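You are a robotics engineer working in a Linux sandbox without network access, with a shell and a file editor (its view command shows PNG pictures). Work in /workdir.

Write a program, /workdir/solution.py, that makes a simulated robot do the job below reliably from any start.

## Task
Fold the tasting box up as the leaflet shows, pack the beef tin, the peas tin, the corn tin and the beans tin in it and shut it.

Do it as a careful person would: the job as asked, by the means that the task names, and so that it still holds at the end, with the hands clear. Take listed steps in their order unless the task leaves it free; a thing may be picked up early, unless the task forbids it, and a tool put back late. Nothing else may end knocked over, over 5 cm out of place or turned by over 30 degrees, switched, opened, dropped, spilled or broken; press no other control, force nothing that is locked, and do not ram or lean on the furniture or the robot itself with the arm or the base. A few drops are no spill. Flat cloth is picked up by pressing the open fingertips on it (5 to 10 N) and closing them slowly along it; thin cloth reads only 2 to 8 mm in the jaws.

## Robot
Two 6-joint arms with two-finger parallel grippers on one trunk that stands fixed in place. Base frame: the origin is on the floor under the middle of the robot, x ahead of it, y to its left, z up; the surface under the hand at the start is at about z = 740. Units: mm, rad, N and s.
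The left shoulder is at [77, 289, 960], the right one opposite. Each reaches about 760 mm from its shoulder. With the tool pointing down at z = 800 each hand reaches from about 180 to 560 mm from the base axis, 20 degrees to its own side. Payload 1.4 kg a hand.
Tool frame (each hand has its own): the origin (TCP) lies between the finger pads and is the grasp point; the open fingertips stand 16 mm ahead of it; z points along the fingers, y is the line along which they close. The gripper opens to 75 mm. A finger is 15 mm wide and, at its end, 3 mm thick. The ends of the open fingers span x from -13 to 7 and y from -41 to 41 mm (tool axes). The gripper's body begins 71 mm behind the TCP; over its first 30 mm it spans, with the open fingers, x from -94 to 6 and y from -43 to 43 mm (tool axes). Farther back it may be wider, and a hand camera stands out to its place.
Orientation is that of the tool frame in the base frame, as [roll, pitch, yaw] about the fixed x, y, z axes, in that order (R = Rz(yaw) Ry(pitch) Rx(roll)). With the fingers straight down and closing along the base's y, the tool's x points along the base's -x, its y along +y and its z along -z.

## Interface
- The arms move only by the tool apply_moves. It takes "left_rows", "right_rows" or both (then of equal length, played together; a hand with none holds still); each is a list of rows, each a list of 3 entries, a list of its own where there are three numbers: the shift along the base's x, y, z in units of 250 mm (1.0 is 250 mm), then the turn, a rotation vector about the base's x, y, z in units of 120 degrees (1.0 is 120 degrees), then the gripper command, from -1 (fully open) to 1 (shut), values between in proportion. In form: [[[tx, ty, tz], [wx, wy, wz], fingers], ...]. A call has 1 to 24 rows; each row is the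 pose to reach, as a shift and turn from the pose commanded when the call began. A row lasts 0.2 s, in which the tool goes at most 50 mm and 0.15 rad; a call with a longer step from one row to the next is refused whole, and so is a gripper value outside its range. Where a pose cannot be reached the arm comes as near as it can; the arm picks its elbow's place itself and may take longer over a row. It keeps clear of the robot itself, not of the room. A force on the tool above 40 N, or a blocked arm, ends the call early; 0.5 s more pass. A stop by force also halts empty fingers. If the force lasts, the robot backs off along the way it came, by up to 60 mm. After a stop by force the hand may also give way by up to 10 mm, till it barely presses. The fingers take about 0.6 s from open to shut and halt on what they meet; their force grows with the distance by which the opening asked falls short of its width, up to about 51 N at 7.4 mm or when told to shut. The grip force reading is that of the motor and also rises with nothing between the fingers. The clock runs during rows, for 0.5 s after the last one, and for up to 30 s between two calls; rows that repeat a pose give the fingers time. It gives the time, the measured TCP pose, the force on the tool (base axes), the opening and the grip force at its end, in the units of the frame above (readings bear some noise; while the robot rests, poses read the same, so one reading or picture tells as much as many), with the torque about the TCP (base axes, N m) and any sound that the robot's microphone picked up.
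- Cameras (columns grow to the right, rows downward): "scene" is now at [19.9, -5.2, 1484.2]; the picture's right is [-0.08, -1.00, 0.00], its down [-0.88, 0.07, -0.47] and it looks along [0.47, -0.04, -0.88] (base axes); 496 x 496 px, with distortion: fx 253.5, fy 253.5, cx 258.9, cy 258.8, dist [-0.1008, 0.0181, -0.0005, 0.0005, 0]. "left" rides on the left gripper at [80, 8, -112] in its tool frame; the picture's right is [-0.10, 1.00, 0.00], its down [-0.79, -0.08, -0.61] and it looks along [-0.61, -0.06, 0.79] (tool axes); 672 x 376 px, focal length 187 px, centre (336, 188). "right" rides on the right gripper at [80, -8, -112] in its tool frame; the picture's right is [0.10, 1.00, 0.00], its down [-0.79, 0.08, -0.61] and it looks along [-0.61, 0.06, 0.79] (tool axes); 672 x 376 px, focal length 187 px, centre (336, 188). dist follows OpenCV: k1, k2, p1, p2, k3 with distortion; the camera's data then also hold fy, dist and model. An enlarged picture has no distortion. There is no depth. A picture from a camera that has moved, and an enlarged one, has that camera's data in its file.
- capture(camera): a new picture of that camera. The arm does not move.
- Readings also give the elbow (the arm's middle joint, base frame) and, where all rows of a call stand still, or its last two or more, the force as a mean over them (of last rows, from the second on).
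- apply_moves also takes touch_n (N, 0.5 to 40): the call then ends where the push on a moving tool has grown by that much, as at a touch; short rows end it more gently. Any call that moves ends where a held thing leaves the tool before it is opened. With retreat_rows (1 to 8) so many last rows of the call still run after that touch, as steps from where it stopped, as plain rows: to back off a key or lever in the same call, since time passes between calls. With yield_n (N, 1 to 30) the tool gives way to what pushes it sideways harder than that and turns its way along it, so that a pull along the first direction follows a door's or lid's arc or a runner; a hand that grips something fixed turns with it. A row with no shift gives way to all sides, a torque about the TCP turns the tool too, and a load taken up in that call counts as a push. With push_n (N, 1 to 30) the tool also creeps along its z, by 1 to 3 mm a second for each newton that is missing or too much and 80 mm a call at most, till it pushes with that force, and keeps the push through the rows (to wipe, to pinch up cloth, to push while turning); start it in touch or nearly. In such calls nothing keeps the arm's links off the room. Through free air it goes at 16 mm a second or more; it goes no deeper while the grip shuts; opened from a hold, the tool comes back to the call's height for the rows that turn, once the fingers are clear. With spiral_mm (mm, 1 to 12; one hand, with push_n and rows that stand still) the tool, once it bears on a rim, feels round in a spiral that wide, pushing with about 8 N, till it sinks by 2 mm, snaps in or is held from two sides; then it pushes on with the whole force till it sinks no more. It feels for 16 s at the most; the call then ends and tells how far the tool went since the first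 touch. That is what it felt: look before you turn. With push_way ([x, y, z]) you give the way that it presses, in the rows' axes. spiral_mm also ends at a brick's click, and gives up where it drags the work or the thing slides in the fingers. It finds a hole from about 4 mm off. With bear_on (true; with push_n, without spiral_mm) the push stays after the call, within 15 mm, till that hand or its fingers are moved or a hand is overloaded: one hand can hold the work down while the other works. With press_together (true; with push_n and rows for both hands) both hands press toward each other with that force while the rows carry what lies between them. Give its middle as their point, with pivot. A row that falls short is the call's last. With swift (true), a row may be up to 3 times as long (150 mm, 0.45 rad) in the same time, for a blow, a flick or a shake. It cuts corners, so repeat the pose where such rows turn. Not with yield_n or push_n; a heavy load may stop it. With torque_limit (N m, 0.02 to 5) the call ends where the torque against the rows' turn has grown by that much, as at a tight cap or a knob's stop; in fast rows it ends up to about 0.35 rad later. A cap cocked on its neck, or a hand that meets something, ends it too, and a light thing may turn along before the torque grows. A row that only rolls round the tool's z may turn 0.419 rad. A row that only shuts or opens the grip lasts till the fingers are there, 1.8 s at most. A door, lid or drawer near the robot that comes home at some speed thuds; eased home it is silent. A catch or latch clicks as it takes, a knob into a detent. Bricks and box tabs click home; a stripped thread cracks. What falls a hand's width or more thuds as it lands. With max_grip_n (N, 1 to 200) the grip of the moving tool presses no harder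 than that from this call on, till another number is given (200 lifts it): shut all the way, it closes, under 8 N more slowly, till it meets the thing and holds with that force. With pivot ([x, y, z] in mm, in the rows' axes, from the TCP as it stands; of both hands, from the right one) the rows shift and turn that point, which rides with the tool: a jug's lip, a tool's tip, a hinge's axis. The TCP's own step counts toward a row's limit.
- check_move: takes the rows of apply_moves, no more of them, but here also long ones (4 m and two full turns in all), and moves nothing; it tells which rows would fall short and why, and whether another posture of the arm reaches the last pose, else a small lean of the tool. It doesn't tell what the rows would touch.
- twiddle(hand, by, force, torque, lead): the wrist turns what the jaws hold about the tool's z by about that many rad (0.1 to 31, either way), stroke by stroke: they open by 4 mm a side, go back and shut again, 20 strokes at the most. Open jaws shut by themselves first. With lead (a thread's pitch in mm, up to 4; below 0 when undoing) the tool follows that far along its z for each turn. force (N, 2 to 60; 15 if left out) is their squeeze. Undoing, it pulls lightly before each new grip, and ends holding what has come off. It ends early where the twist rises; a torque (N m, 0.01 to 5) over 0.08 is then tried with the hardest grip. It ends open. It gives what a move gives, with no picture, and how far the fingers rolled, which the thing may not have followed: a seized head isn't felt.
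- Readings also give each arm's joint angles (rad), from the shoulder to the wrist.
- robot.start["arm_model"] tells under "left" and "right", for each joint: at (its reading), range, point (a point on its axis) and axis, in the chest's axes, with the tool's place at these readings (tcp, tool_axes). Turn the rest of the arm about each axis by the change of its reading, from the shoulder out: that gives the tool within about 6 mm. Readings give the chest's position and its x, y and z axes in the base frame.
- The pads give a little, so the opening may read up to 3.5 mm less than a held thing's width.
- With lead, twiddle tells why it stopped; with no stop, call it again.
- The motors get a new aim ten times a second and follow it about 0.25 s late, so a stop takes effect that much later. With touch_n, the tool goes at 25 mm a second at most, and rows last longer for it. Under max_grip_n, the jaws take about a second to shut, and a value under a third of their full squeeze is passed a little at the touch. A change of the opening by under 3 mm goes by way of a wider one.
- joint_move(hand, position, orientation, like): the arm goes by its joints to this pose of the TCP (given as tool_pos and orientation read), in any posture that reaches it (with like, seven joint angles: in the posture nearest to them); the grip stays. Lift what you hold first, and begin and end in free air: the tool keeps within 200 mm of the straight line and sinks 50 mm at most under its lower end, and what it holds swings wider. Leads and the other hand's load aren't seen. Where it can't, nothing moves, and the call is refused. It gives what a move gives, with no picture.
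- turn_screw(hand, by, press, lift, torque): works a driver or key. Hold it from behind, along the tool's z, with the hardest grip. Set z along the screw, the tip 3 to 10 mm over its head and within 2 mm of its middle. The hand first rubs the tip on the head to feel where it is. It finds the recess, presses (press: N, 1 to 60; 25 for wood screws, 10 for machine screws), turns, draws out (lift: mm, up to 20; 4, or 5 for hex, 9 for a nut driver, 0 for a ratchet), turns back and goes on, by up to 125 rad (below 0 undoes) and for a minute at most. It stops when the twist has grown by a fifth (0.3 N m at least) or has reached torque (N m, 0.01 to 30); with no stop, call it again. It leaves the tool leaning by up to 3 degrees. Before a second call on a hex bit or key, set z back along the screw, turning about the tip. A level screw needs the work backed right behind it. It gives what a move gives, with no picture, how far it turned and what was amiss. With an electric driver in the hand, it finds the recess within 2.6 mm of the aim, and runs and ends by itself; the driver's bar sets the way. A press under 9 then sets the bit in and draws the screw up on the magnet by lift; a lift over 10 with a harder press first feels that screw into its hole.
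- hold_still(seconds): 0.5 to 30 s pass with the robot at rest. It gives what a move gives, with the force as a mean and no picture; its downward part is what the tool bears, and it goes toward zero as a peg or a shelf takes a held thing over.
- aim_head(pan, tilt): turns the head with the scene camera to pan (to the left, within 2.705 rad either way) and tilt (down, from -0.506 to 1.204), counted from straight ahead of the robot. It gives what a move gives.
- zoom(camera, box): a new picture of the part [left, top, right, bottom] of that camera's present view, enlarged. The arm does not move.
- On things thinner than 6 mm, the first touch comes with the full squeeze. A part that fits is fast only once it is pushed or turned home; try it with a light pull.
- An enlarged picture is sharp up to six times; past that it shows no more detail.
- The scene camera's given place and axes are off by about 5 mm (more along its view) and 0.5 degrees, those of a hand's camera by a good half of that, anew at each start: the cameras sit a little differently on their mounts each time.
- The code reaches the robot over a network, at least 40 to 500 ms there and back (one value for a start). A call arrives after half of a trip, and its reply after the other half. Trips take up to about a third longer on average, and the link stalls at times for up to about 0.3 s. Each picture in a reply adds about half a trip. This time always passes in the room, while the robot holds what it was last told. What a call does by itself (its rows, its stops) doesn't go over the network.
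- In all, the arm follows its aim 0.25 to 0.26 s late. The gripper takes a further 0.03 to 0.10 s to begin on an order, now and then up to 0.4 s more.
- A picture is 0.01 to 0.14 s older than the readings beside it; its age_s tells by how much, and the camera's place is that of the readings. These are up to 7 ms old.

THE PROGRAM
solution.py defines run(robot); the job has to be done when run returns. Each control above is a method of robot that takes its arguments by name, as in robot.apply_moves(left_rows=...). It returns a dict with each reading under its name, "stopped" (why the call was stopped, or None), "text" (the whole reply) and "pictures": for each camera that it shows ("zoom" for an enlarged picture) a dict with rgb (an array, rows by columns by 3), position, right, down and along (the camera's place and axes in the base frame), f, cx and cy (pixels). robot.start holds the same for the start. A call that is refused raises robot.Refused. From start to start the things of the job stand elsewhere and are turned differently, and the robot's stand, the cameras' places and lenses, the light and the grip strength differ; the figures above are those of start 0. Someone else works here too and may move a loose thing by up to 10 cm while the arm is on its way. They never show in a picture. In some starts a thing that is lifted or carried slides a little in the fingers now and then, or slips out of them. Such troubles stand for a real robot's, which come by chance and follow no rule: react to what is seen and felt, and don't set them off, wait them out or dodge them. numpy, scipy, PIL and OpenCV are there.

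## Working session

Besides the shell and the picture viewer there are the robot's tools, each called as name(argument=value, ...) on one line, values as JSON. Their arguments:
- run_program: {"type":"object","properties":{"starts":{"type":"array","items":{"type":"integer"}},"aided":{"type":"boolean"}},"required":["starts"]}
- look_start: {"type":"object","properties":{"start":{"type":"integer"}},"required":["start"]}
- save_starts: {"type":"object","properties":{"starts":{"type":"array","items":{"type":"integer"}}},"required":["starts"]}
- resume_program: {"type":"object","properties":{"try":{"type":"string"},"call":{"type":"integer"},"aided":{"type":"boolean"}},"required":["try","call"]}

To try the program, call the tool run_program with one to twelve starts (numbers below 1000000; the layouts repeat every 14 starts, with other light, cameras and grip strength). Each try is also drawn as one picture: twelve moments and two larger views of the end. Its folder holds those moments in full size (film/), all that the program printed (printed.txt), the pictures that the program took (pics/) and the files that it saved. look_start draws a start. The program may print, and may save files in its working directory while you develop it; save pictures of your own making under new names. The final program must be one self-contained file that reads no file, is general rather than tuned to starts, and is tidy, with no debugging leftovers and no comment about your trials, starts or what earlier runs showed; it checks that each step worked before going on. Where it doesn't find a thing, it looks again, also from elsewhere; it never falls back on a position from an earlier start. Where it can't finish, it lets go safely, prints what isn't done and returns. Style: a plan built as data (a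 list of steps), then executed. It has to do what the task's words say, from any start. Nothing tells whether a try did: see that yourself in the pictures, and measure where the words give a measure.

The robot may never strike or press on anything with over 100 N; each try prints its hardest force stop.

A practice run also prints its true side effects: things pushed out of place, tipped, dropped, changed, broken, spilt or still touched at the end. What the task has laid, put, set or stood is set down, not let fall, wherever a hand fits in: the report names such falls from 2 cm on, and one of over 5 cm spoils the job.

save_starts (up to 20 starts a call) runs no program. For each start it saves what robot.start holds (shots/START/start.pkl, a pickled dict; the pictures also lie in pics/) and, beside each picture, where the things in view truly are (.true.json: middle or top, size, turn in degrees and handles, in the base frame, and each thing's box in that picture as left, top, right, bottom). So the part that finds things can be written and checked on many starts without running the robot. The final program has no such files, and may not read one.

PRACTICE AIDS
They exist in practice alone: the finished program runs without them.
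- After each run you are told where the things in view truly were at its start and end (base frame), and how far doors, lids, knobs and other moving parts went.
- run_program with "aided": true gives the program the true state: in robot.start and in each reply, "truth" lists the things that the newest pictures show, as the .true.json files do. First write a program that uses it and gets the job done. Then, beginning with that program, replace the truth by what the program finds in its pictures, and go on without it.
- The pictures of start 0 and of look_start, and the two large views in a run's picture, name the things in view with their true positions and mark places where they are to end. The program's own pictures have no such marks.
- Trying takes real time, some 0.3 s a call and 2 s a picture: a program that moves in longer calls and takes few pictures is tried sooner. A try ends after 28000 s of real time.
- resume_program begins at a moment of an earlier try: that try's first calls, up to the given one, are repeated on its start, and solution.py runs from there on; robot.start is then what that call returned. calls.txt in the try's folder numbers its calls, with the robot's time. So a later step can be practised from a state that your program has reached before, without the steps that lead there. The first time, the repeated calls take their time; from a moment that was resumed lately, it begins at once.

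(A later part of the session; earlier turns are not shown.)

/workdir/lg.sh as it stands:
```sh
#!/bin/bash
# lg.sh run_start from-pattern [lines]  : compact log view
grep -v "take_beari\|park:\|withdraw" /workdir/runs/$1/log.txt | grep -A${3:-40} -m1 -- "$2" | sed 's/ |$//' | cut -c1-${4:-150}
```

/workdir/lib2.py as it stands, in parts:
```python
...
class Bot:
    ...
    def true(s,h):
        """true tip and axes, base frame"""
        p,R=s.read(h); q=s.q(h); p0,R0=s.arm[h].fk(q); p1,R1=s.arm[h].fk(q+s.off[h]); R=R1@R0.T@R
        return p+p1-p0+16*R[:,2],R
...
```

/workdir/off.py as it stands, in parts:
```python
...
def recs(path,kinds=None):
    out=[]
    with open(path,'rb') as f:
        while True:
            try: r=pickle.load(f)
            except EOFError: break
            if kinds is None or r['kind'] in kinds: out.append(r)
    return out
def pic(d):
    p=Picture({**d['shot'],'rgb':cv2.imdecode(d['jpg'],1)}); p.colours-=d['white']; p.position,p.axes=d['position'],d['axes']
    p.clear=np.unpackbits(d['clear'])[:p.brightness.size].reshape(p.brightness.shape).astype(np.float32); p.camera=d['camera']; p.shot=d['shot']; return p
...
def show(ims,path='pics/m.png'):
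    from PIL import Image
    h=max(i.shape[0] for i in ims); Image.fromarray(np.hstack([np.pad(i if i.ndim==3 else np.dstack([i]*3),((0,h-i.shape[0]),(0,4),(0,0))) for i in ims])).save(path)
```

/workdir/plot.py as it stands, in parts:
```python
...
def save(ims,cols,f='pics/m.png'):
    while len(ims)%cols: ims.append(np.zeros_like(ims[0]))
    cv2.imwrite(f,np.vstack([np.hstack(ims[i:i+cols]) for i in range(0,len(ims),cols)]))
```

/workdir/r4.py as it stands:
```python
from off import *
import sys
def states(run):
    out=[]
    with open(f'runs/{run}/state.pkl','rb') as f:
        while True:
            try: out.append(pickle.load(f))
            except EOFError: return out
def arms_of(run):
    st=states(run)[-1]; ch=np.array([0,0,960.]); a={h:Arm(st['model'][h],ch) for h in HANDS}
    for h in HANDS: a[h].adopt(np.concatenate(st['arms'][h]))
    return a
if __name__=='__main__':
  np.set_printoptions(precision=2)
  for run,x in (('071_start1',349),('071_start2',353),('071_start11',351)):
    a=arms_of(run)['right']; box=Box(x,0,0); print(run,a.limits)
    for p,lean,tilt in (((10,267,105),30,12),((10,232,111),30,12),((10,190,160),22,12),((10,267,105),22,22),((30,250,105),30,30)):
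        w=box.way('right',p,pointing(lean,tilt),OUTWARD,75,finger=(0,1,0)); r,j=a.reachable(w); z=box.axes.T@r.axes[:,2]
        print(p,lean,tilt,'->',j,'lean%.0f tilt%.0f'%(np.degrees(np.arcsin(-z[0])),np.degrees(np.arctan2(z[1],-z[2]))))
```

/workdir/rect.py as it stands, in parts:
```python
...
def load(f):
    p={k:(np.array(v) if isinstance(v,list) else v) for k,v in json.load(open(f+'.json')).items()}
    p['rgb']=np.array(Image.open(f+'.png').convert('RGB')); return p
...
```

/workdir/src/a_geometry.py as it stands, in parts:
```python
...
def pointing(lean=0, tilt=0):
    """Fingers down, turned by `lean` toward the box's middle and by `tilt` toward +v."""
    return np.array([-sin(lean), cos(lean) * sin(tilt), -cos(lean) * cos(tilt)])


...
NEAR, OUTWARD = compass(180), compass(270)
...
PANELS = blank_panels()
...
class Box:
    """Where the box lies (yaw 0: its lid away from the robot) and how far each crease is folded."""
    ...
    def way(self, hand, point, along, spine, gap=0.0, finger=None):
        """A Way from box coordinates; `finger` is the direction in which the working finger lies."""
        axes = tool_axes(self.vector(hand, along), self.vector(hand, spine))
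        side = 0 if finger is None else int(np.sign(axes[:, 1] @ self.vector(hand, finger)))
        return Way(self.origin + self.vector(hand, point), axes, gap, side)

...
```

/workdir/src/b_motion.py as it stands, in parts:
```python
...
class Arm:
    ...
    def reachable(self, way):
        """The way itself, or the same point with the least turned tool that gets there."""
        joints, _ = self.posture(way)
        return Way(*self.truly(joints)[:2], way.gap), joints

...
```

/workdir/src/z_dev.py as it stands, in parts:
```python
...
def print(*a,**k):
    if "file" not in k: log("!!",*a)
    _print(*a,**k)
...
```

```bash
cd /workdir; nproc; ./lg.sh 071_start12 "=== raise the front wall" 18 260; echo; ./lg.sh 071_start6 "=== raise the front wall" 18 260; echo; grep -B3 -A3 -m1 SHORT runs/071_start11/log.txt | cut -c1-260
```

```text
2
=== raise the front wall (call 560, 1131 s real, 737 s robot)
[562] hold_down:1078 l p[-4,-85,61] e[-1,-2,1] F[0,0,2] o0
[564] hold_down:1079 l p[-5,-85,24] e[-2,-2,9] F[-1,0,1] o0 | SHORT left hand would fall short: row 3, 4 (row 3: the arm would meet the robot's body; short by 9.0 mm and 0.0 rad; no clear posture reaches the last pose from here; it does w
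[566] hold_down:1080 l p[-4,-85,23] e[-1,-2,8] F[0,-1,2] o0
[567] SEE [391.2,2.2,-6.1] d[-2.8,10.2,-0.1] mis0.4  2s
[569] loosen_fro:1206 r p[95,26,76] e[3,-2,2] F[1,0,1] o44
[571] loosen_fro:1207 r p[95,27,30] e[3,-1,1] F[-1,0,2] o44
[573] loosen_fro:1207 r p[92,28,29] e[3,-1,0] F[2,-3,1] o44
[575] loosen_fro:1208 r p[88,29,30] e[3,0,1] F[2,-2,1] o16
[577] loosen_fro:1209 r p[87,29,30] e[2,0,1] F[1,2,2] o3 | RS=84 box[394,-7,-6]
[579] loosen_fro:1210 r p[94,-28,98] e[9,-2,-6] F[-2,4,-7] o3 | RS=79 FW=33 box[363,-12,-11]
[581] loosen_fro:1212 r p[84,20,61] e[-1,5,2] F[1,-3,0] o3 | RS=81 FW=14 box[397,-2,-9]
[583] loosen_fro:1213 l p[-4,-81,9] e[17,29,-88] F[0,1,0] o0 | box[392,-2,-9] SHORT left hand would fall short: row 1, 2, 3, 4, 5, 6 (row 1: the arm would meet the robot's body; short by 12.0 mm and 0.0 rad; another posture of the arm reaches the last po
!! raise the front wall: a hand did not get where it was sent
[594] SEE [391.5,6.8,-8.7] d[-2.5,9.8,0.3] mis0.3 FW=15/13 4s
[596] TIN corn scene [333,-367,114] d[-4.0,13.0,0.0,0.5]
[596] TIN beans scene [352,-250,-64] d[-4.5,11.8,0.0,0.5]
[600] tin_pictur:890 l p[4,-81,9] e[245,18,-141] F[1,1,-2] o0 | SHORT left hand would fall short: row 1 (row 1: the arm would meet the robot's body; short by 34.0 mm and 0.0 rad; another posture of the arm reaches the last pose)
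!! raise the front wall: a hand did not get where it was sent

=== raise the front wall (call 587, 974 s real, 633 s robot)
[589] hold_down:1078 l p[-4,-85,60] e[-1,-2,0] F[0,-1,2] o0
[591] hold_down:1079 l p[-3,-85,16] e[0,-2,1] F[-2,-1,1] o0
[593] hold_down:1080 l p[-5,-86,-1] e[-2,-3,-16] F[-8,-5,30] o0 | BW=-0
[594] SEE [391.5,-4.5,6.9] d[-7.5,-9.5,-0.1] mis0.4  2s
[596] loosen_fro:1206 r p[94,26,78] e[2,-2,3] F[0,-1,1] o44
[598] loosen_fro:1207 r p[95,27,33] e[3,-1,3] F[0,-1,2] o44
[600] loosen_fro:1207 r p[93,27,29] e[3,-2,2] F[2,-4,0] o44
[602] loosen_fro:1208 r p[89,29,28] e[3,0,1] F[2,-5,1] o16
[604] loosen_fro:1209 r p[87,31,28] e[1,2,1] F[0,4,2] o2 | RS=84
[606] loosen_fro:1210 r p[92,-21,92] e[6,4,-9] F[-1,6,-6] o3 | RFE=80 FW=42 box[378,-3,5] SHORT right hand would fall short: row 10, 11 (row 10: the arm would meet the other arm; short by 10.0 mm and 0.052 rad; no clear posture reaches the last pose from here;
[608] loosen_fro:1212 r p[92,15,53] e[6,0,-4] F[2,-5,2] o2 | RFE=68 RS=86 FW=14 box[394,-1,5]
[610] loosen_fro:1213 l p[-2,-88,1] e[19,23,-73] F[-3,-1,18] o0 | SHORT left hand would fall short: row 1, 2, 3, 4, 5, 6 (row 1: the arm would meet the robot's body; short by 12.0 mm and 0.0 rad; another posture of the arm reaches the last po
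[612] loosen_fro:1214 r p[91,28,28] e[5,-1,1] F[3,-6,7] o2 | FW=-0 box[398,0,6]
[614] loosen_fro:1215 r p[86,35,25] e[0,5,-2] F[2,-4,1] o43 | RS=84
!! raise the front wall: a hand did not get where it was sent
[625] SEE [389.2,-6.0,6.1] d[-8.8,-6.0,0.1] mis1.3 FW=6/0 3s
[627] hold_down:1078 l p[-1,-82,6] e[2,1,-54] F[1,0,-2] o0 | FW=7
!! raise the front wall: a hand did not get where it was sent

[489] loosen_fro:1209 r p[89,29,29] e[2,1,2] F[3,-6,0] o2 | RS=84
[491] loosen_fro:1210 r p[95,-34,94] e[8,-7,-8] F[-2,6,-9] o2 | LS=71 RFE=80 FW=45 WT=2 box[375,5,-1]
[493] loosen_fro:1212 r p[95,7,57] e[8,-7,0] F[3,-4,0] o2 | RFE=71 RS=87 FW=16 box[394,4,-1]
[495] loosen_fro:1213 l p[-6,-88,13] e[17,25,-60] F[2,2,-2] o0 | RFE=67 RS=85 box[397,11,-1] SHORT left hand would fall short: row 2 (row 2: the arm would meet the robot's body; short by 8.0 mm and 0.0 rad; another posture of the arm reaches the last pose)
[497] loosen_fro:1214 r p[86,29,30] e[-1,1,2] F[3,-4,3] o2 | box[403,17,1]
[499] loosen_fro:1215 r p[87,29,30] e[-1,1,3] F[0,1,0] o44 | RS=82
[501] park:438 l p[-412,-105,119] e[13,23,-61] F[2,-2,0] o0 r p[433,-163,180] e[-1,-2,0] F[1,2,0] o44 |
```

```bash
cd /workdir; ./lg.sh 071_start3 "=== roll" 14 260; echo; ./lg.sh 071_start9 "=== roll" 24 200; echo; ./lg.sh 071_start2 "=== roll" 24 200
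```

```text
=== roll the inner wall down into its slots (call 577, 1112 s real, 820 s robot)
=== raise the front wall (call 577, 1112 s real, 820 s robot)
[579] hold_side:1243 l p[-113,-6,76] e[-3,-1,2] F[1,-1,1] o44
[580] SEE [392.8,5.2,-0.9] d[-11.2,2.2,0.1] mis1.1 LS=81/74 RS=82/74 2s
[582] hold_side:1246 l p[-95,-4,24] e[-2,0,2] F[0,0,2] o44
[584] hold_side:1246 l p[-93,-4,22] e[-2,0,2] F[0,-1,2] o44
[586] hold_side:1247 l p[-92,-4,22] e[-1,0,1] F[0,0,1] o14
[588] hold_side:1248 l p[-92,-4,22] e[-1,0,1] F[0,2,2] o2 | LS=72 box[405,2,-1]
[590] hold_side:1249 l p[-92,-6,19] e[-1,-1,-1] F[-7,-3,25] o2
[591] SEE [393.5,3.8,-0.3] d[-11.5,2.8,0.7] mis1.2 FW=45/43 LS=81/71 RS=82/74 3s
[593] roll_front:1277 r p[35,-166,118] e[5,-1,-2] F[3,-1,0] o0 | box[405,0,-1]
[595] roll_front:1282 r p[32,-177,47] e[2,-39,-8] F[0,1,1] o0 | SHORT right hand would fall short: row 5 (row 5: the arm would meet the robot's body; short by 16.0 mm and 0.0 rad; another posture of the arm reaches the last pose)
!! roll the inner wall down into its slots: a hand did not get where it was sent
[607] side_view:856 r p[182,-21,71] e[2,-1,1] F[0,1,1] o0
[612] SEE [393.0,2.2,-0.3] d[-12.0,2.2,0.7] mis1.6 FW=45/43 WT=2/1 IW=0/1 LS=81/71 RS=82/74 16s

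=== roll the inner wall down into its slots (call 572, 996 s real, 660 s robot)
=== raise the front wall (call 572, 996 s real, 660 s robot)
[573] TIN beef scene [383,311,84] d[-0.8,-2.2,0.0,-0.5]
[573] TIN peas scene [488,350,95] d[-2.2,-3.5,0.0,0.0]
[574] TIN corn scene [379,-235,-44] d[-1.2,-0.8,0.0,0.0]
[574] TIN beans scene [494,-249,116] d[-3.0,0.8,0.0,0.0]
[576] slide_box:1055 r p[88,3,80] e[-4,3,3] F[1,-1,2] o36
[578] slide_box:1056 r p[91,0,32] e[-1,0,0] F[1,-2,1] o36
[580] slide_box:1057 r p[88,1,34] e[-5,2,2] F[1,-1,2] o2 | FW=33 RS=87 RFE=81 box[488,38,3]
[582] slide_box:1058 r p[120,6,34] e[-6,1,2] F[2,-6,2] o2 | box[497,6,0]
[584] slide_box:1059 r p[124,6,34] e[-3,0,2] F[-1,-1,1] o36 | RS=79 RFE=70
[588] SEE [495.5,7.2,-0.3] d[-1.5,2.2,-0.3] mis2.0 FW=44/33 LS=78/71 RS=76/79 3s
[590] hold_side:1243 l p[-112,-5,76] e[-2,0,2] F[0,0,1] o44
[594] SEE [495.5,5.2,0.3] d[-1.5,0.2,0.3] mis0.4  13s
[596] hold_side:1246 l p[-98,-3,24] e[-2,1,2] F[0,-1,1] o44
[598] hold_side:1246 l p[-96,-4,21] e[-3,1,1] F[0,1,1] o44
[600] hold_side:1247 l p[-95,-4,20] e[-2,1,0] F[0,3,1] o14
[602] hold_side:1248 l p[-95,-3,21] e[-2,2,1] F[-2,-6,1] o2 | box[497,9,0]
[604] hold_side:1249 l p[-94,-5,17] e[-1,0,-3] F[-5,-2,19] o2
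[605] SEE [495.2,8.5,-0.2] d[-1.8,-0.5,-0.2] mis0.4 FW=36/34 3s
[607] roll_front:1277 r p[34,-166,119] e[4,-1,-1] F[2,-2,0] o0 | LBE=92
[609] roll_front:1282 r p[31,-142,51] e[1,-5,-4] F[0,-3,0] o0 | FW=44 RS=76 RFE=73
[611] roll_front:1283 r p[29,-104,79] e[-1,-1,0] F[2,-4,0] o0 | LFE=82 WT=3 FW=68 RS=72 RFE=81
[613] straighten:1257 l p[-83,-11,3] e[-1,-5,-14] F[-1,-2,0] o2 | LFE=88 LS=90 FW=60 RFE=78 box[516,-3,0]
[615] straighten:1259 l p[-74,11,11] e[9,17,-7] F[0,5,29] o2 | LFE=85 WT=1 FW=40 RFE=68 box[512,-2,1]

=== roll the inner wall down into its slots (call 567, 968 s real, 636 s robot)
=== raise the front wall (call 567, 968 s real, 636 s robot)
[569] hold_side:1243 l p[-112,-6,76] e[-2,-1,2] F[1,-1,2] o43
[570] SEE [451.8,9.8,4.1] d[-2.2,-4.2,0.1] mis1.2 RS=84/74 2s
[572] hold_side:1246 l p[-94,-5,24] e[-1,0,2] F[-1,-1,1] o43
[574] hold_side:1246 l p[-94,-4,22] e[-2,0,2] F[-1,-1,1] o43
[576] hold_side:1247 l p[-93,-4,21] e[-1,1,1] F[0,0,2] o14
[578] hold_side:1248 l p[-93,-3,21] e[-1,2,1] F[-1,-2,1] o2
[580] hold_side:1249 l p[-92,-4,18] e[0,1,-2] F[-7,0,25] o2
[581] SEE [452.5,9.5,4.1] d[-2.5,-4.5,0.1] mis1.1 FW=43/41 LS=76/71 RS=84/74 3s
[583] roll_front:1277 r p[35,-166,118] e[5,-1,-2] F[2,-2,1] o0 | LS=71
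[585] roll_front:1282 r p[29,-137,53] e[-1,1,-2] F[-1,0,-2] o0 | LFE=72 RFE=73 FW=50 RS=72
[587] roll_front:1283 r p[30,-103,79] e[0,-1,0] F[1,-4,0] o0 | LFE=82 RFE=82 FW=69 WT=3 box[456,12,4]
[589] straighten:1257 l p[-82,-4,21] e[2,1,3] F[-2,1,12] o2 | LFE=89 LS=92
[591] straighten:1259 l p[-83,-5,20] e[2,0,2] F[-1,0,20] o2
[593] roll_front:1286 r p[31,-85,83] e[1,-4,-1] F[2,-4,1] o0 | RFE=86 FW=80 IW=3
[595] roll_front:1286 r p[31,-66,82] e[1,-6,-1] F[2,-6,2] o0 | RFE=92 FW=91 WT=8 IW=6
[597] roll_front:1287 r p[31,-58,77] e[1,-11,-2] F[2,-7,3] o0 | RFE=95 WT=19 IW=12
[599] roll_front:1293 r p[30,-64,62] e[0,-7,1] F[2,-3,4] o44 | RFE=103 WT=50 RS=78
[601] roll_front:1293 r p[31,-60,50] e[1,-5,2] F[2,-3,7] o49 | WT=66 IW=18 RS=84
[603] roll_front:1293 r p[28,-56,39] e[-2,0,3] F[2,-4,6] o46 | RFE=95 WT=70 IW=34 RS=86
[605] roll_front:1293 r p[29,-55,34] e[-1,1,3] F[2,-6,7] o38 | WT=72 IW=46
[607] roll_front:1293 r p[28,-58,29] e[-2,1,5] F[1,-2,9] o33 | RFE=92 IW=59
[609] roll_front:1293 r p[27,-62,22] e[-3,1,4] F[2,-3,5] o26 | RFE=89 FW=88 WT=82 IW=66 RS=88
[611] roll_front:1296 l p[-83,-5,21] e[0,0,-3] F[-3,-4,15] o2
```

```bash
cd /workdir; ./lg.sh 071_start0 "=== fold the lid's left wing" 45 220; ./lg.sh 071_start7 "=== fold the lid's left wing" 110 130 | grep -v "fold_flap" | head -70
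```

```text
=== fold the lid's left wing (call 743, 1352 s real, 867 s robot)
[745] hold_down:1078 l p[-97,190,64] e[-2,-2,4] F[0,0,1] o0
[747] hold_down:1079 l p[-97,191,17] e[-2,-1,2] F[1,-1,2] o0
[749] hold_down:1080 l p[-95,188,-1] e[0,-4,-16] F[-2,-3,9] o0
[750] SEE [341.0,2.0,-1.5] d[3.0,2.0,0.5] mis0.6  2s
[752] loosen:1108 r p[72,191,67] e[0,-1,1] F[-1,-1,0] o50
[754] touch_down:1088 r p[73,192,16] e[1,0,2] F[0,1,1] o50
[756] touch_down:1089 r p[73,191,9] e[1,-1,2] F[1,-1,1] o50
[758] touch_down:1090 r p[73,192,8] e[1,0,1] F[0,1,7] o50
[760] loosen:1110 r p[53,192,6] e[21,0,0] F[10,-6,6] o51
[762] loosen:1111 r p[51,193,19] e[20,1,-11] F[7,2,-2] o51 | LW=3
[764] loosen:1112 r p[-7,193,119] e[3,1,1] F[2,-3,-1] o50 | LW=1 box[352,-27,4]
[766] loosen:1114 r p[-10,192,118] e[0,0,0] F[-1,0,0] o50
[768] loosen:1115 r p[72,194,56] e[0,2,0] F[2,-4,0] o50
[770] loosen:1116 l p[-90,193,2] e[5,5,-21] F[0,1,0] o0
[775] SEE [355.8,-24.5,5.5] d[2.8,2.5,0.5] mis0.7  2s
[777] hold_down:1078 l p[-98,194,63] e[-3,2,3] F[0,-1,2] o0 | LW=9
[779] hold_down:1079 l p[-96,191,18] e[-1,-1,3] F[-1,-1,2] o0
[781] hold_down:1080 l p[-96,190,-1] e[-1,-2,-16] F[-3,-1,9] o0 | LW=2
[782] SEE [357.0,-23.5,5.3] d[4.0,3.5,0.3] mis0.3  2s
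[784] loosen:1108 r p[76,186,61] e[4,-6,-6] F[-1,3,-2] o50
[786] touch_down:1088 r p[73,193,15] e[1,1,0] F[1,-3,2] o50
[788] touch_down:1089 r p[74,192,7] e[2,0,1] F[0,3,0] o50
[790] touch_down:1090 r p[72,196,10] e[0,4,3] F[0,2,6] o50
[792] loosen:1110 r p[50,193,19] e[18,1,12] F[7,-2,13] o51
[794] loosen:1111 r p[47,201,48] e[17,9,18] F[6,0,17] o51
[796] loosen:1112 r p[31,186,114] e[41,-5,-5] F[10,0,6] o51 | LW=26 box[352,-18,4]
[798] loosen:1114 r p[-4,182,114] e[6,-9,-5] F[0,1,-4] o50 | LW=53 box[355,0,7]
[800] loosen:1115 r p[75,184,51] e[3,-8,-6] F[0,2,-1] o50 | LW=1 box[369,-53,10] STOP stopped in row 8 (right hand): the arm was blocked; the commanded pose is now the measured one
!! fold the lid's left wing: stopped in row 8 (right hand): the arm was blocked; the commanded pose is now the measured one
[813] SEE [371.5,-50.0,11.6] d[2.5,2.0,0.6] mis0.6 LW=19/11 3s
[814] TIN beef scene [390,222,72] d[0.2,2.0,0.0,0.5]
[814] TIN peas scene [495,279,-13] d[-0.2,3.0,0.0,0.0]
[815] TIN corn scene [332,-358,8] d[2.8,4.8,0.0,1.0]
[815] TIN beans scene [408,-275,23] d[1.5,4.2,0.0,1.0]
[817] slide_box:1055 r p[86,-4,81] e[0,-4,4] F[1,-2,1] o36
[819] slide_box:1056 r p[85,0,37] e[-1,0,5] F[0,0,1] o36
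[821] slide_box:1056 r p[85,0,32] e[-2,0,4] F[0,-1,1] o36
[823] slide_box:1057 r p[86,0,31] e[-1,0,3] F[1,-3,2] o2
[825] slide_box:1058 r p[31,-43,31] e[2,0,3] F[2,5,7] o2 | box[332,-7,1]
[827] slide_box:1059 r p[29,-43,29] e[0,0,1] F[2,-3,2] o36
[831] SEE [334.0,-4.5,1.6] d[2.0,2.5,0.6] mis0.6 LW=19/11 RS=90/90 1s
[833] hold_down:1078 l p[-98,190,61] e[-3,-2,1] F[0,0,2] o0
[835] hold_down:1079 l p[-98,192,16] e[-3,0,1] F[-1,0,3] o0
[837] hold_down:1080 l p[-97,189,-1] e[-2,-3,-16] F[-3,-1,12] o0 | LW=1
[838] SEE [335.2,-4.0,1.5] d[3.2,3.0,0.5] mis0.3 LW=19/1 2s
=== fold the lid's left wing (call 752, 1251 s real, 781 s robot)
[754] hold_down:1078 l p[-97,190,63] e[-2,-2,3] F[0,1,1] o0
[756] hold_down:1079 l p[-97,193,16] e[-2,1,1] F[-1,-6,0] o0
[758] hold_down:1080 l p[-95,190,1] e[0,-2,-14] F[-3,-3,10] o0
[759] SEE [345.0,14.2,-2.7] d[-1.0,-3.8,0.3] mis0.5  2s
[761] loosen:1108 r p[73,191,69] e[1,-1,3] F[0,-1,2] o50
[763] touch_down:1088 r p[74,192,17] e[1,0,3] F[0,0,2] o50
[765] touch_down:1089 r p[73,192,9] e[1,0,3] F[0,0,3] o50
[767] touch_down:1090 r p[72,192,6] e[0,0,0] F[0,1,4] o50
[769] loosen:1110 r p[53,191,4] e[21,-1,-3] F[10,-6,6] o51
[771] loosen:1111 r p[52,192,17] e[21,0,-13] F[3,6,-2] o51 | LW=4
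[773] loosen:1112 r p[18,193,109] e[28,2,-10] F[7,0,3] o51 | LW=38 box[349,32,-1]
[775] loosen:1114 r p[12,195,115] e[22,3,-4] F[7,-4,5] o50 | LW=41 box[349,35,-1]
[777] loosen:1115 r p[72,192,53] e[0,0,-3] F[3,-6,0] o50 | LW=1 box[348,14,-2]
[779] loosen:1116 l p[-92,192,4] e[2,2,-21] F[1,4,0] o0 | LW=3
[784] SEE [346.5,10.0,-2.2] d[-1.5,-4.0,-0.2] mis0.6  1s
[786] hold_down:1078 r p[45,181,63] e[3,-1,3] F[0,-1,1] o0 | LW=10
[788] hold_down:1079 r p[44,181,16] e[2,-1,1] F[-1,0,2] o0
[790] hold_down:1080 r p[42,178,0] e[0,-4,-15] F[5,-3,13] o0
[791] SEE [346.5,10.0,-2.4] d[-1.5,-4.0,-0.4] mis0.4 LW=0/10 2s
[795] touch_down:1088 l p[-115,188,20] e[-3,-4,5] F[-1,1,7] o38
[797] touch_down:1089 l p[-114,191,17] e[-2,-1,11] F[-2,-6,15] o38
[799] touch_down:1090 l p[-114,192,19] e[-1,0,12] F[-2,-4,5] o38
[836] SEE [347.0,11.5,-2.2] d[-2.0,-4.5,-0.2] mis0.6 LW=1/10 3s
[838] hold_down:1078 l p[-97,194,63] e[-2,2,3] F[0,-1,2] o0
[840] hold_down:1079 l p[-97,193,18] e[-2,1,3] F[0,-1,2] o0
[842] hold_down:1080 l p[-95,191,1] e[0,-1,-14] F[-3,-3,11] o0 | LW=3
[843] SEE [348.5,13.0,-2.4] d[-0.5,-3.0,-0.4] mis0.4  1s
[845] loosen:1108 r p[74,192,70] e[1,0,4] F[1,0,2] o50 | LW=1
[847] touch_down:1088 r p[74,192,17] e[2,0,2] F[0,-1,2] o50
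[849] touch_down:1089 r p[74,192,9] e[2,0,3] F[0,0,2] o50
[851] touch_down:1090 r p[74,191,5] e[2,-1,-1] F[1,-4,5] o50
[853] loosen:1110 r p[53,191,4] e[21,-1,-2] F[10,-6,6] o51
[855] loosen:1111 r p[51,192,17] e[21,0,-13] F[6,1,-2] o51 | LW=4
[857] loosen:1112 r p[10,192,110] e[20,0,-9] F[4,3,1] o50 | LW=41 box[349,37,-2]
[859] loosen:1114 r p[-5,192,117] e[5,1,-3] F[2,-1,2] o50 | LW=48 box[351,41,0]
[861] loosen:1115 r p[75,187,48] e[3,-5,-9] F[-1,3,-2] o50 | LW=2 box[351,9,-1]
[863] loosen:1116 l p[-92,191,5] e[2,2,-20] F[0,4,0] o0 | LW=6
[868] SEE [349.8,5.0,-0.9] d[-1.2,-4.0,0.1] mis0.5 LW=1/6 1s
[870] hold_down:1078 r p[45,182,61] e[3,0,1] F[0,1,2] o0 | LW=12
[872] hold_down:1079 r p[44,184,17] e[2,2,2] F[0,0,1] o0
[874] hold_down:1080 r p[43,181,0] e[1,-1,-15] F[4,-3,11] o0
[875] SEE [350.0,5.2,-1.1] d[-1.0,-3.8,-0.1] mis0.5 LW=1/12 1s
[879] touch_down:1088 l p[-115,190,17] e[-3,-2,2] F[-2,-1,3] o38
[881] touch_down:1089 l p[-115,193,16] e[-2,1,9] F[-1,-3,12] o38
[883] touch_down:1090 l p[-114,193,17] e[-2,1,10] F[-1,-5,5] o38 | RW=93
[920] SEE [349.8,5.8,-1.0] d[-2.2,-4.2,-0.0] mis0.5 LW=10/18 3s
[922] hold_down:1078 l p[-97,192,61] e[-2,0,1] F[-1,0,1] o0
[924] hold_down:1079 l p[-98,190,16] e[-3,-2,1] F[0,-7,1] o0
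[926] hold_down:1080 l p[-96,190,1] e[-1,-2,-14] F[-2,-3,10] o0 | LW=4
[927] SEE [352.0,8.5,-1.3] d[0.0,-1.5,-0.3] mis0.6 LW=10/4 1s
[929] loosen:1108 r p[74,191,69] e[2,-1,2] F[0,-2,0] o50 | LW=1
[931] touch_down:1088 r p[74,191,16] e[2,-1,1] F[1,0,2] o50
[933] touch_down:1089 r p[74,191,8] e[2,-1,2] F[2,-4,2] o50
[935] touch_down:1090 r p[74,191,6] e[2,-1,-1] F[1,-5,5] o50
[937] loosen:1110 r p[53,191,4] e[21,-1,-2] F[10,-5,5] o50
[939] loosen:1111 r p[52,192,17] e[22,0,-12] F[6,3,-2] o50 | LW=4
[941] loosen:1112 r p[4,192,111] e[14,1,-8] F[1,5,1] o50 | LW=44 box[352,34,0]
[943] loosen:1114 r p[-6,191,118] e[3,0,-1] F[0,-1,0] o50 | LW=46 box[353,38,0]
[945] loosen:1115 r p[76,188,47] e[4,-4,-10] F[-1,2,-2] o50 | LW=1 box[354,4,1]
[947] loosen:1116 l p[-92,189,4] e[2,1,-20] F[0,6,1] o0 | LW=4
[952] SEE [352.8,-0.5,0.2] d[-1.2,-4.5,-0.8] mis0.5 LW=10/4 2s
[954] hold_down:1078 r p[46,181,60] e[4,-1,0] F[1,-5,1] o0 | LW=11
[956] hold_down:1079 r p[44,182,17] e[2,0,2] F[0,-1,2] o0
[958] hold_down:1080 r p[42,180,1] e[0,-2,-14] F[3,-1,11] o0
[959] SEE [353.0,-0.5,0.2] d[-1.0,-4.5,-0.8] mis0.4  1s
[963] touch_down:1088 l p[-114,192,16] e[-1,0,1] F[0,0,1] o38
[965] touch_down:1089 l p[-114,192,13] e[-2,0,6] F[-1,-1,10] o38
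[967] touch_down:1090 l p[-114,193,14] e[-2,1,7] F[-1,-2,5] o38
```

```bash
cd /workdir; ls runs/071_start7/film runs/071_start0/film; grep -n "park\|withdraw" runs/071_start0/log.txt | tail -12 | cut -c1-200; python3 - <<'E'
from r4 import *
np.set_printoptions(precision=2)
for run,x,y,yaw in (('071_start0',356,-24,5),('071_start7',347,10,-2),('071_start2',347,0,0)):
    A=arms_of(run); box=Box(x,y,yaw); print(run)
    for h,p,lean,tilt,gap in (('right',(96,192,0),15,12,50),('right',(0,192,110),15,12,50),('left',(95,192,0),22,12,0),('left',(130,192,0),21,12,38)):
        w=box.way(h,p,pointing(lean,tilt),NEAR,gap,finger=(1,0,0)); r,j=A[h].reachable(w); z=box.axes.T@r.axes[:,2]
        print(h,p,lean,tilt,'->',j,'lean%.0f tilt%.0f'%(np.degrees(np.arcsin(-z[0])),np.degrees(np.arctan2(z[1],-z[2]))))
r=recs('data/r071/7_rec.pkl',['box'])
print([ (k,v['centre'],v['size']) for k,v in r[0]['truth'].items() if 'size' in v and k not in PANELS])
E
```

```text
runs/071_start0/film:
00_0s.png
01_31s.png
02_77s.png
03_117s.png
04_178s.png
05_246s.png
06_382s.png
07_524s.png
08_649s.png
09_762s.png
10_938s.png
11_1095s.png

runs/071_start7/film:
00_0s.png
01_42s.png
02_91s.png
03_162s.png
04_251s.png
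05_387s.png
06_534s.png
07_693s.png
08_854s.png
09_1055s.png
10_1301s.png
11_1523s.png
406:[808] park:438 r p[393,-142,180] e[-2,2,0] F[-1,-2,-1] o50 |
407:[811] park:438 l p[-462,-60,178] e[-1,4,-2] F[1,0,-1] o0 |
419:[829] park:438 r p[430,-83,178] e[0,2,-2] F[-2,-2,-2] o36 |
435:[860] park:438 l p[-435,-69,161] e[1,5,-19] F[-1,3,0] o0 r p[418,-94,176] e[-5,3,-4] F[0,0,-1] o50 |
444:[876] withdraw:1611 r p[78,193,107] e[-3,6,4] F[1,-1,0] o50 |
445:[878] withdraw:1611 l p[-99,192,83] e[5,8,-20] F[0,0,-2] o0 | LW=10
446:[880] park:438 l p[-463,-28,162] e[3,6,-18] F[0,1,0] o0 r p[384,-153,175] e[-1,2,-5] F[0,-1,0] o50 | STOP stopped in row 15 (right hand): the arm was blocked; the commanded pose is now the measure
447:!! while withdrawing: stopped in row 15 (right hand): the arm was blocked; the commanded pose is now the measured one
448:[882] park:438 r p[384,-154,179] e[-1,1,-1] F[0,0,0] o50 |
449:[885] park:438 l p[-465,-31,177] e[1,3,-3] F[1,1,-1] o0 |
465:[916] park:438 l p[-464,-34,165] e[3,1,-15] F[-1,-2,-1] o0 r p[380,-153,166] e[-4,0,-14] F[0,-1,-1] o50 | STOP stopped in row 17 (right hand): the arm was blocked; the commanded pose is now the me
467:[918] park:438 l p[-467,-30,178] e[0,5,-2] F[-1,0,-2] o0 r p[384,-150,179] e[-1,3,-1] F[0,0,-1] o50 |
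071_start0
right (96, 192, 0) 15 12 -> [0.31 1.39 0.47 1.1  1.37 0.3 ] lean15 tilt12
right (0, 192, 110) 15 12 -> [0.48 1.27 0.3  1.19 1.42 0.48] lean18 tilt21
left (95, 192, 0) 22 12 -> [0.28 1.06 1.16 0.6  1.25 0.44] lean-22 tilt12
left (130, 192, 0) 21 12 -> [0.25 1.03 1.2  0.61 1.26 0.41] lean-21 tilt12
071_start7
right (96, 192, 0) 15 12 -> [0.37 1.16 0.91 0.8  1.41 0.41] lean15 tilt12
right (0, 192, 110) 15 12 -> [0.52 1.26 0.3  1.16 1.46 0.58] lean19 tilt19
left (95, 192, 0) 22 12 -> [0.25 1.18 0.94 0.79 1.26 0.29] lean-22 tilt12
left (130, 192, 0) 21 12 -> [0.22 1.15 0.96 0.81 1.27 0.26] lean-21 tilt12
071_start2
right (96, 192, 0) 15 12 -> [0.38 1.13 0.97 0.75 1.43 0.41] lean15 tilt12
right (0, 192, 110) 15 12 -> [0.54 1.25 0.3  1.17 1.48 0.58] lean18 tilt17
left (95, 192, 0) 22 12 -> [0.27 1.04 1.19 0.56 1.27 0.34] lean-22 tilt12
left (130, 192, 0) 21 12 -> [0.24 1.01 1.21 0.59 1.28 0.3 ] lean-21 tilt12Traceback (most recent call last):
  File "<stdin>", line 9, in <module>
KeyError: 'centre'
```

```bash
cd /workdir; sed -n 398,408p runs/071_start0/log.txt | cut -c1-230; sed -n 436,447p runs/071_start0/log.txt | cut -c1-200; sed -n '798,808p;872,882p' runs/071_start0/calls.txt | tr '\n' ';'; python3 -c "
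from PIL import Image
a=Image.open('runs/071_start0/film/10_938s.png');b=Image.open('runs/071_start7/film/08_854s.png');print(a.size)
m=Image.new('RGB',(a.width+b.width,a.height));m.paste(a,(0,0));m.paste(b,(a.width,0));m.save('pics/m.png')"
```

```text
[796] loosen:1112 r p[31,186,114] e[41,-5,-5] F[10,0,6] o51 | LW=26 box[352,-18,4]
[798] loosen:1114 r p[-4,182,114] e[6,-9,-5] F[0,1,-4] o50 | LW=53 box[355,0,7]
[800] loosen:1115 r p[75,184,51] e[3,-8,-6] F[0,2,-1] o50 | LW=1 box[369,-53,10] STOP stopped in row 8 (right hand): the arm was blocked; the commanded pose is now the measured one
!! fold the lid's left wing: stopped in row 8 (right hand): the arm was blocked; the commanded pose is now the measured one
[802] withdraw:1611 r p[78,194,115] e[-4,15,11] F[0,-2,1] o50 |
[804] withdraw:1611 l p[-100,187,80] e[5,4,-23] F[0,1,-1] o0 | LW=11
[806] park:438 l p[-459,-60,158] e[2,5,-22] F[0,-1,-1] o0 r p[395,-136,181] e[0,9,1] F[0,0,0] o50 | STOP stopped in row 15 (right hand): the arm was blocked; the commanded pose is now the measured one
!! while withdrawing: stopped in row 15 (right hand): the arm was blocked; the commanded pose is now the measured one
[808] park:438 r p[393,-142,180] e[-2,2,0] F[-1,-2,-1] o50 |
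[811] park:438 l p[-462,-60,178] e[-1,4,-2] F[1,0,-1] o0 |
[813] SEE [371.5,-50.0,11.6] d[2.5,2.0,0.6] mis0.6 LW=19/11 3s
[863] SEE [348.5,-28.0,8.0] d[2.5,2.0,1.0] mis0.7 LW=19/6 1s
[865] hold_down:1078 l p[-97,192,61] e[-2,0,1] F[1,0,1] o0 | LW=11
[867] hold_down:1079 l p[-97,192,16] e[-2,0,1] F[1,0,1] o0 |
[869] hold_down:1080 l p[-96,189,-1] e[-1,-3,-16] F[-4,-5,12] o0 | LW=1
[870] SEE [349.2,-27.2,8.1] d[3.2,2.8,1.1] mis0.4 LW=19/1 2s
[872] loosen:1108 r p[78,185,61] e[6,-7,-5] F[0,3,-3] o50 |
[874] touch_down:1088 r p[75,191,15] e[3,-1,0] F[0,3,-1] o50 | STOP stopped in row 5 (right hand): the arm was blocked; the commanded pose is now the measured one
!! fold the lid's left wing: stopped in row 5 (right hand): the arm was blocked; the commanded pose is now the measured one
[876] withdraw:1611 r p[78,193,107] e[-3,6,4] F[1,-1,0] o50 |
[878] withdraw:1611 l p[-99,192,83] e[5,8,-20] F[0,0,-2] o0 | LW=10
[880] park:438 l p[-463,-28,162] e[3,6,-18] F[0,1,0] o0 r p[384,-153,175] e[-1,2,-5] F[0,-1,0] o50 | STOP stopped in row 15 (right hand): the arm was blocked; the commanded pose is now the measured on
!! while withdrawing: stopped in row 15 (right hand): the arm was blocked; the commanded pose is now the measured one
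798 939.9 s apply_moves;799 940.3 s check_move;800 943.2 s apply_moves;801 943.5 s check_move;802 944.6 s apply_moves;803 944.9 s check_move;804 946.2 s apply_moves;805 946.6 s check_move;806 950.8 s apply_moves;807 951.1 s check_move;808 952.2 s apply_moves;872 1034.5 s apply_moves;873 1034.9 s check_move;874 1037.1 s apply_moves;875 1037.4 s check_move;876 1038.7 s apply_moves;877 1039.0 s check_move;878 1040.3 s apply_moves;879 1040.9 s check_move;880 1045.1 s apply_moves;881 1045.4 s check_move;882 1046.5 s apply_moves;(640, 400)
```

View /workdir/pics/m.png

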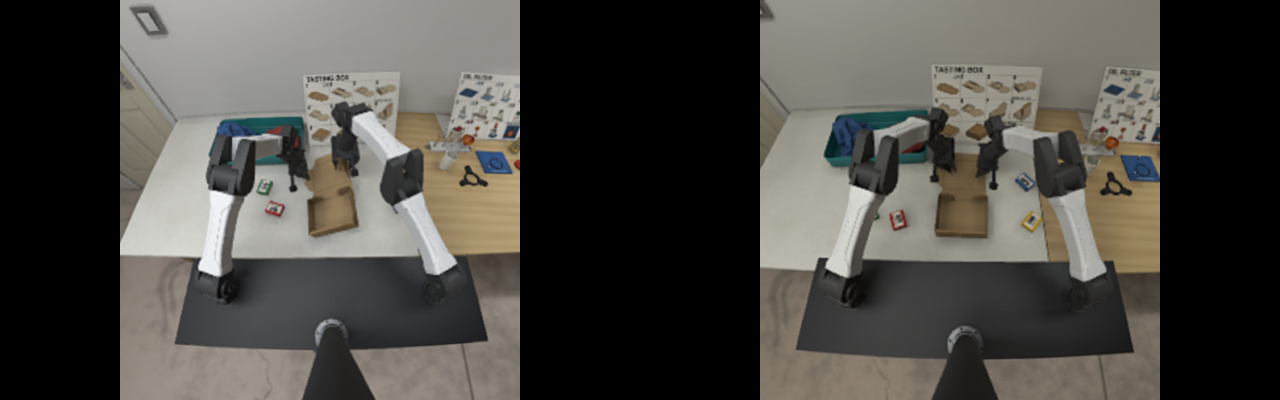

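```bash
cd /workdir; python3 - <<'E'
import json,glob
for s in range(14):
    fs=glob.glob(f'shots/{s}/pics/*scene*.true.json')
    if not fs: continue
    d=json.load(open(fs[0])); d=d if isinstance(d,list) else d.get('things',d)
    print(s,[(t['name'],t.get('centre') or t.get('top') or t.get('middle'),t.get('size'),t.get('yaw')) for t in d if 'tin' not in t['name'] or 'leaflet' in t['name']][:0],sorted({t['name'] for t in d}) if s==0 else '')
    if s==0: print([t for t in d if 'basket' in t['name'] or 'leaf' in t['name']])
E
```

```text
0 [] ['beans tin', 'beef tin', 'corn tin', 'peas tin', 'tasting box', 'tasting box back wall', 'tasting box front wall', 'tasting box inner wall', 'tasting box inside', 'tasting box left front ear', 'tasting box left side', 'tasting box right back ear', 'tasting box right front ear', 'tasting box right lid wing', 'tasting box right side', 'tasting box wall top']
[]
1 [] 
2 [] 
3 [] 
4 [] 
5 [] 
6 [] 
7 [] 
8 [] 
9 [] 
10 [] 
11 [] 
12 [] 
13 [] 
```

```bash
cd /workdir; python3 - <<'E'
from off import *
r=recs('data/r071/7_rec.pkl',['cal'])[0]
ps=[pic(d) for d in r['pics']]
ims=[cv2.imdecode(r['pics'][i]['jpg'],1) for i in (5,15)]
show(ims)
for i in (5,15): print(ps[i].position,ps[i].camera)
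E
```

```text
[416.3 171.2 901. ] left
[434.4 341.  947.9] left
```

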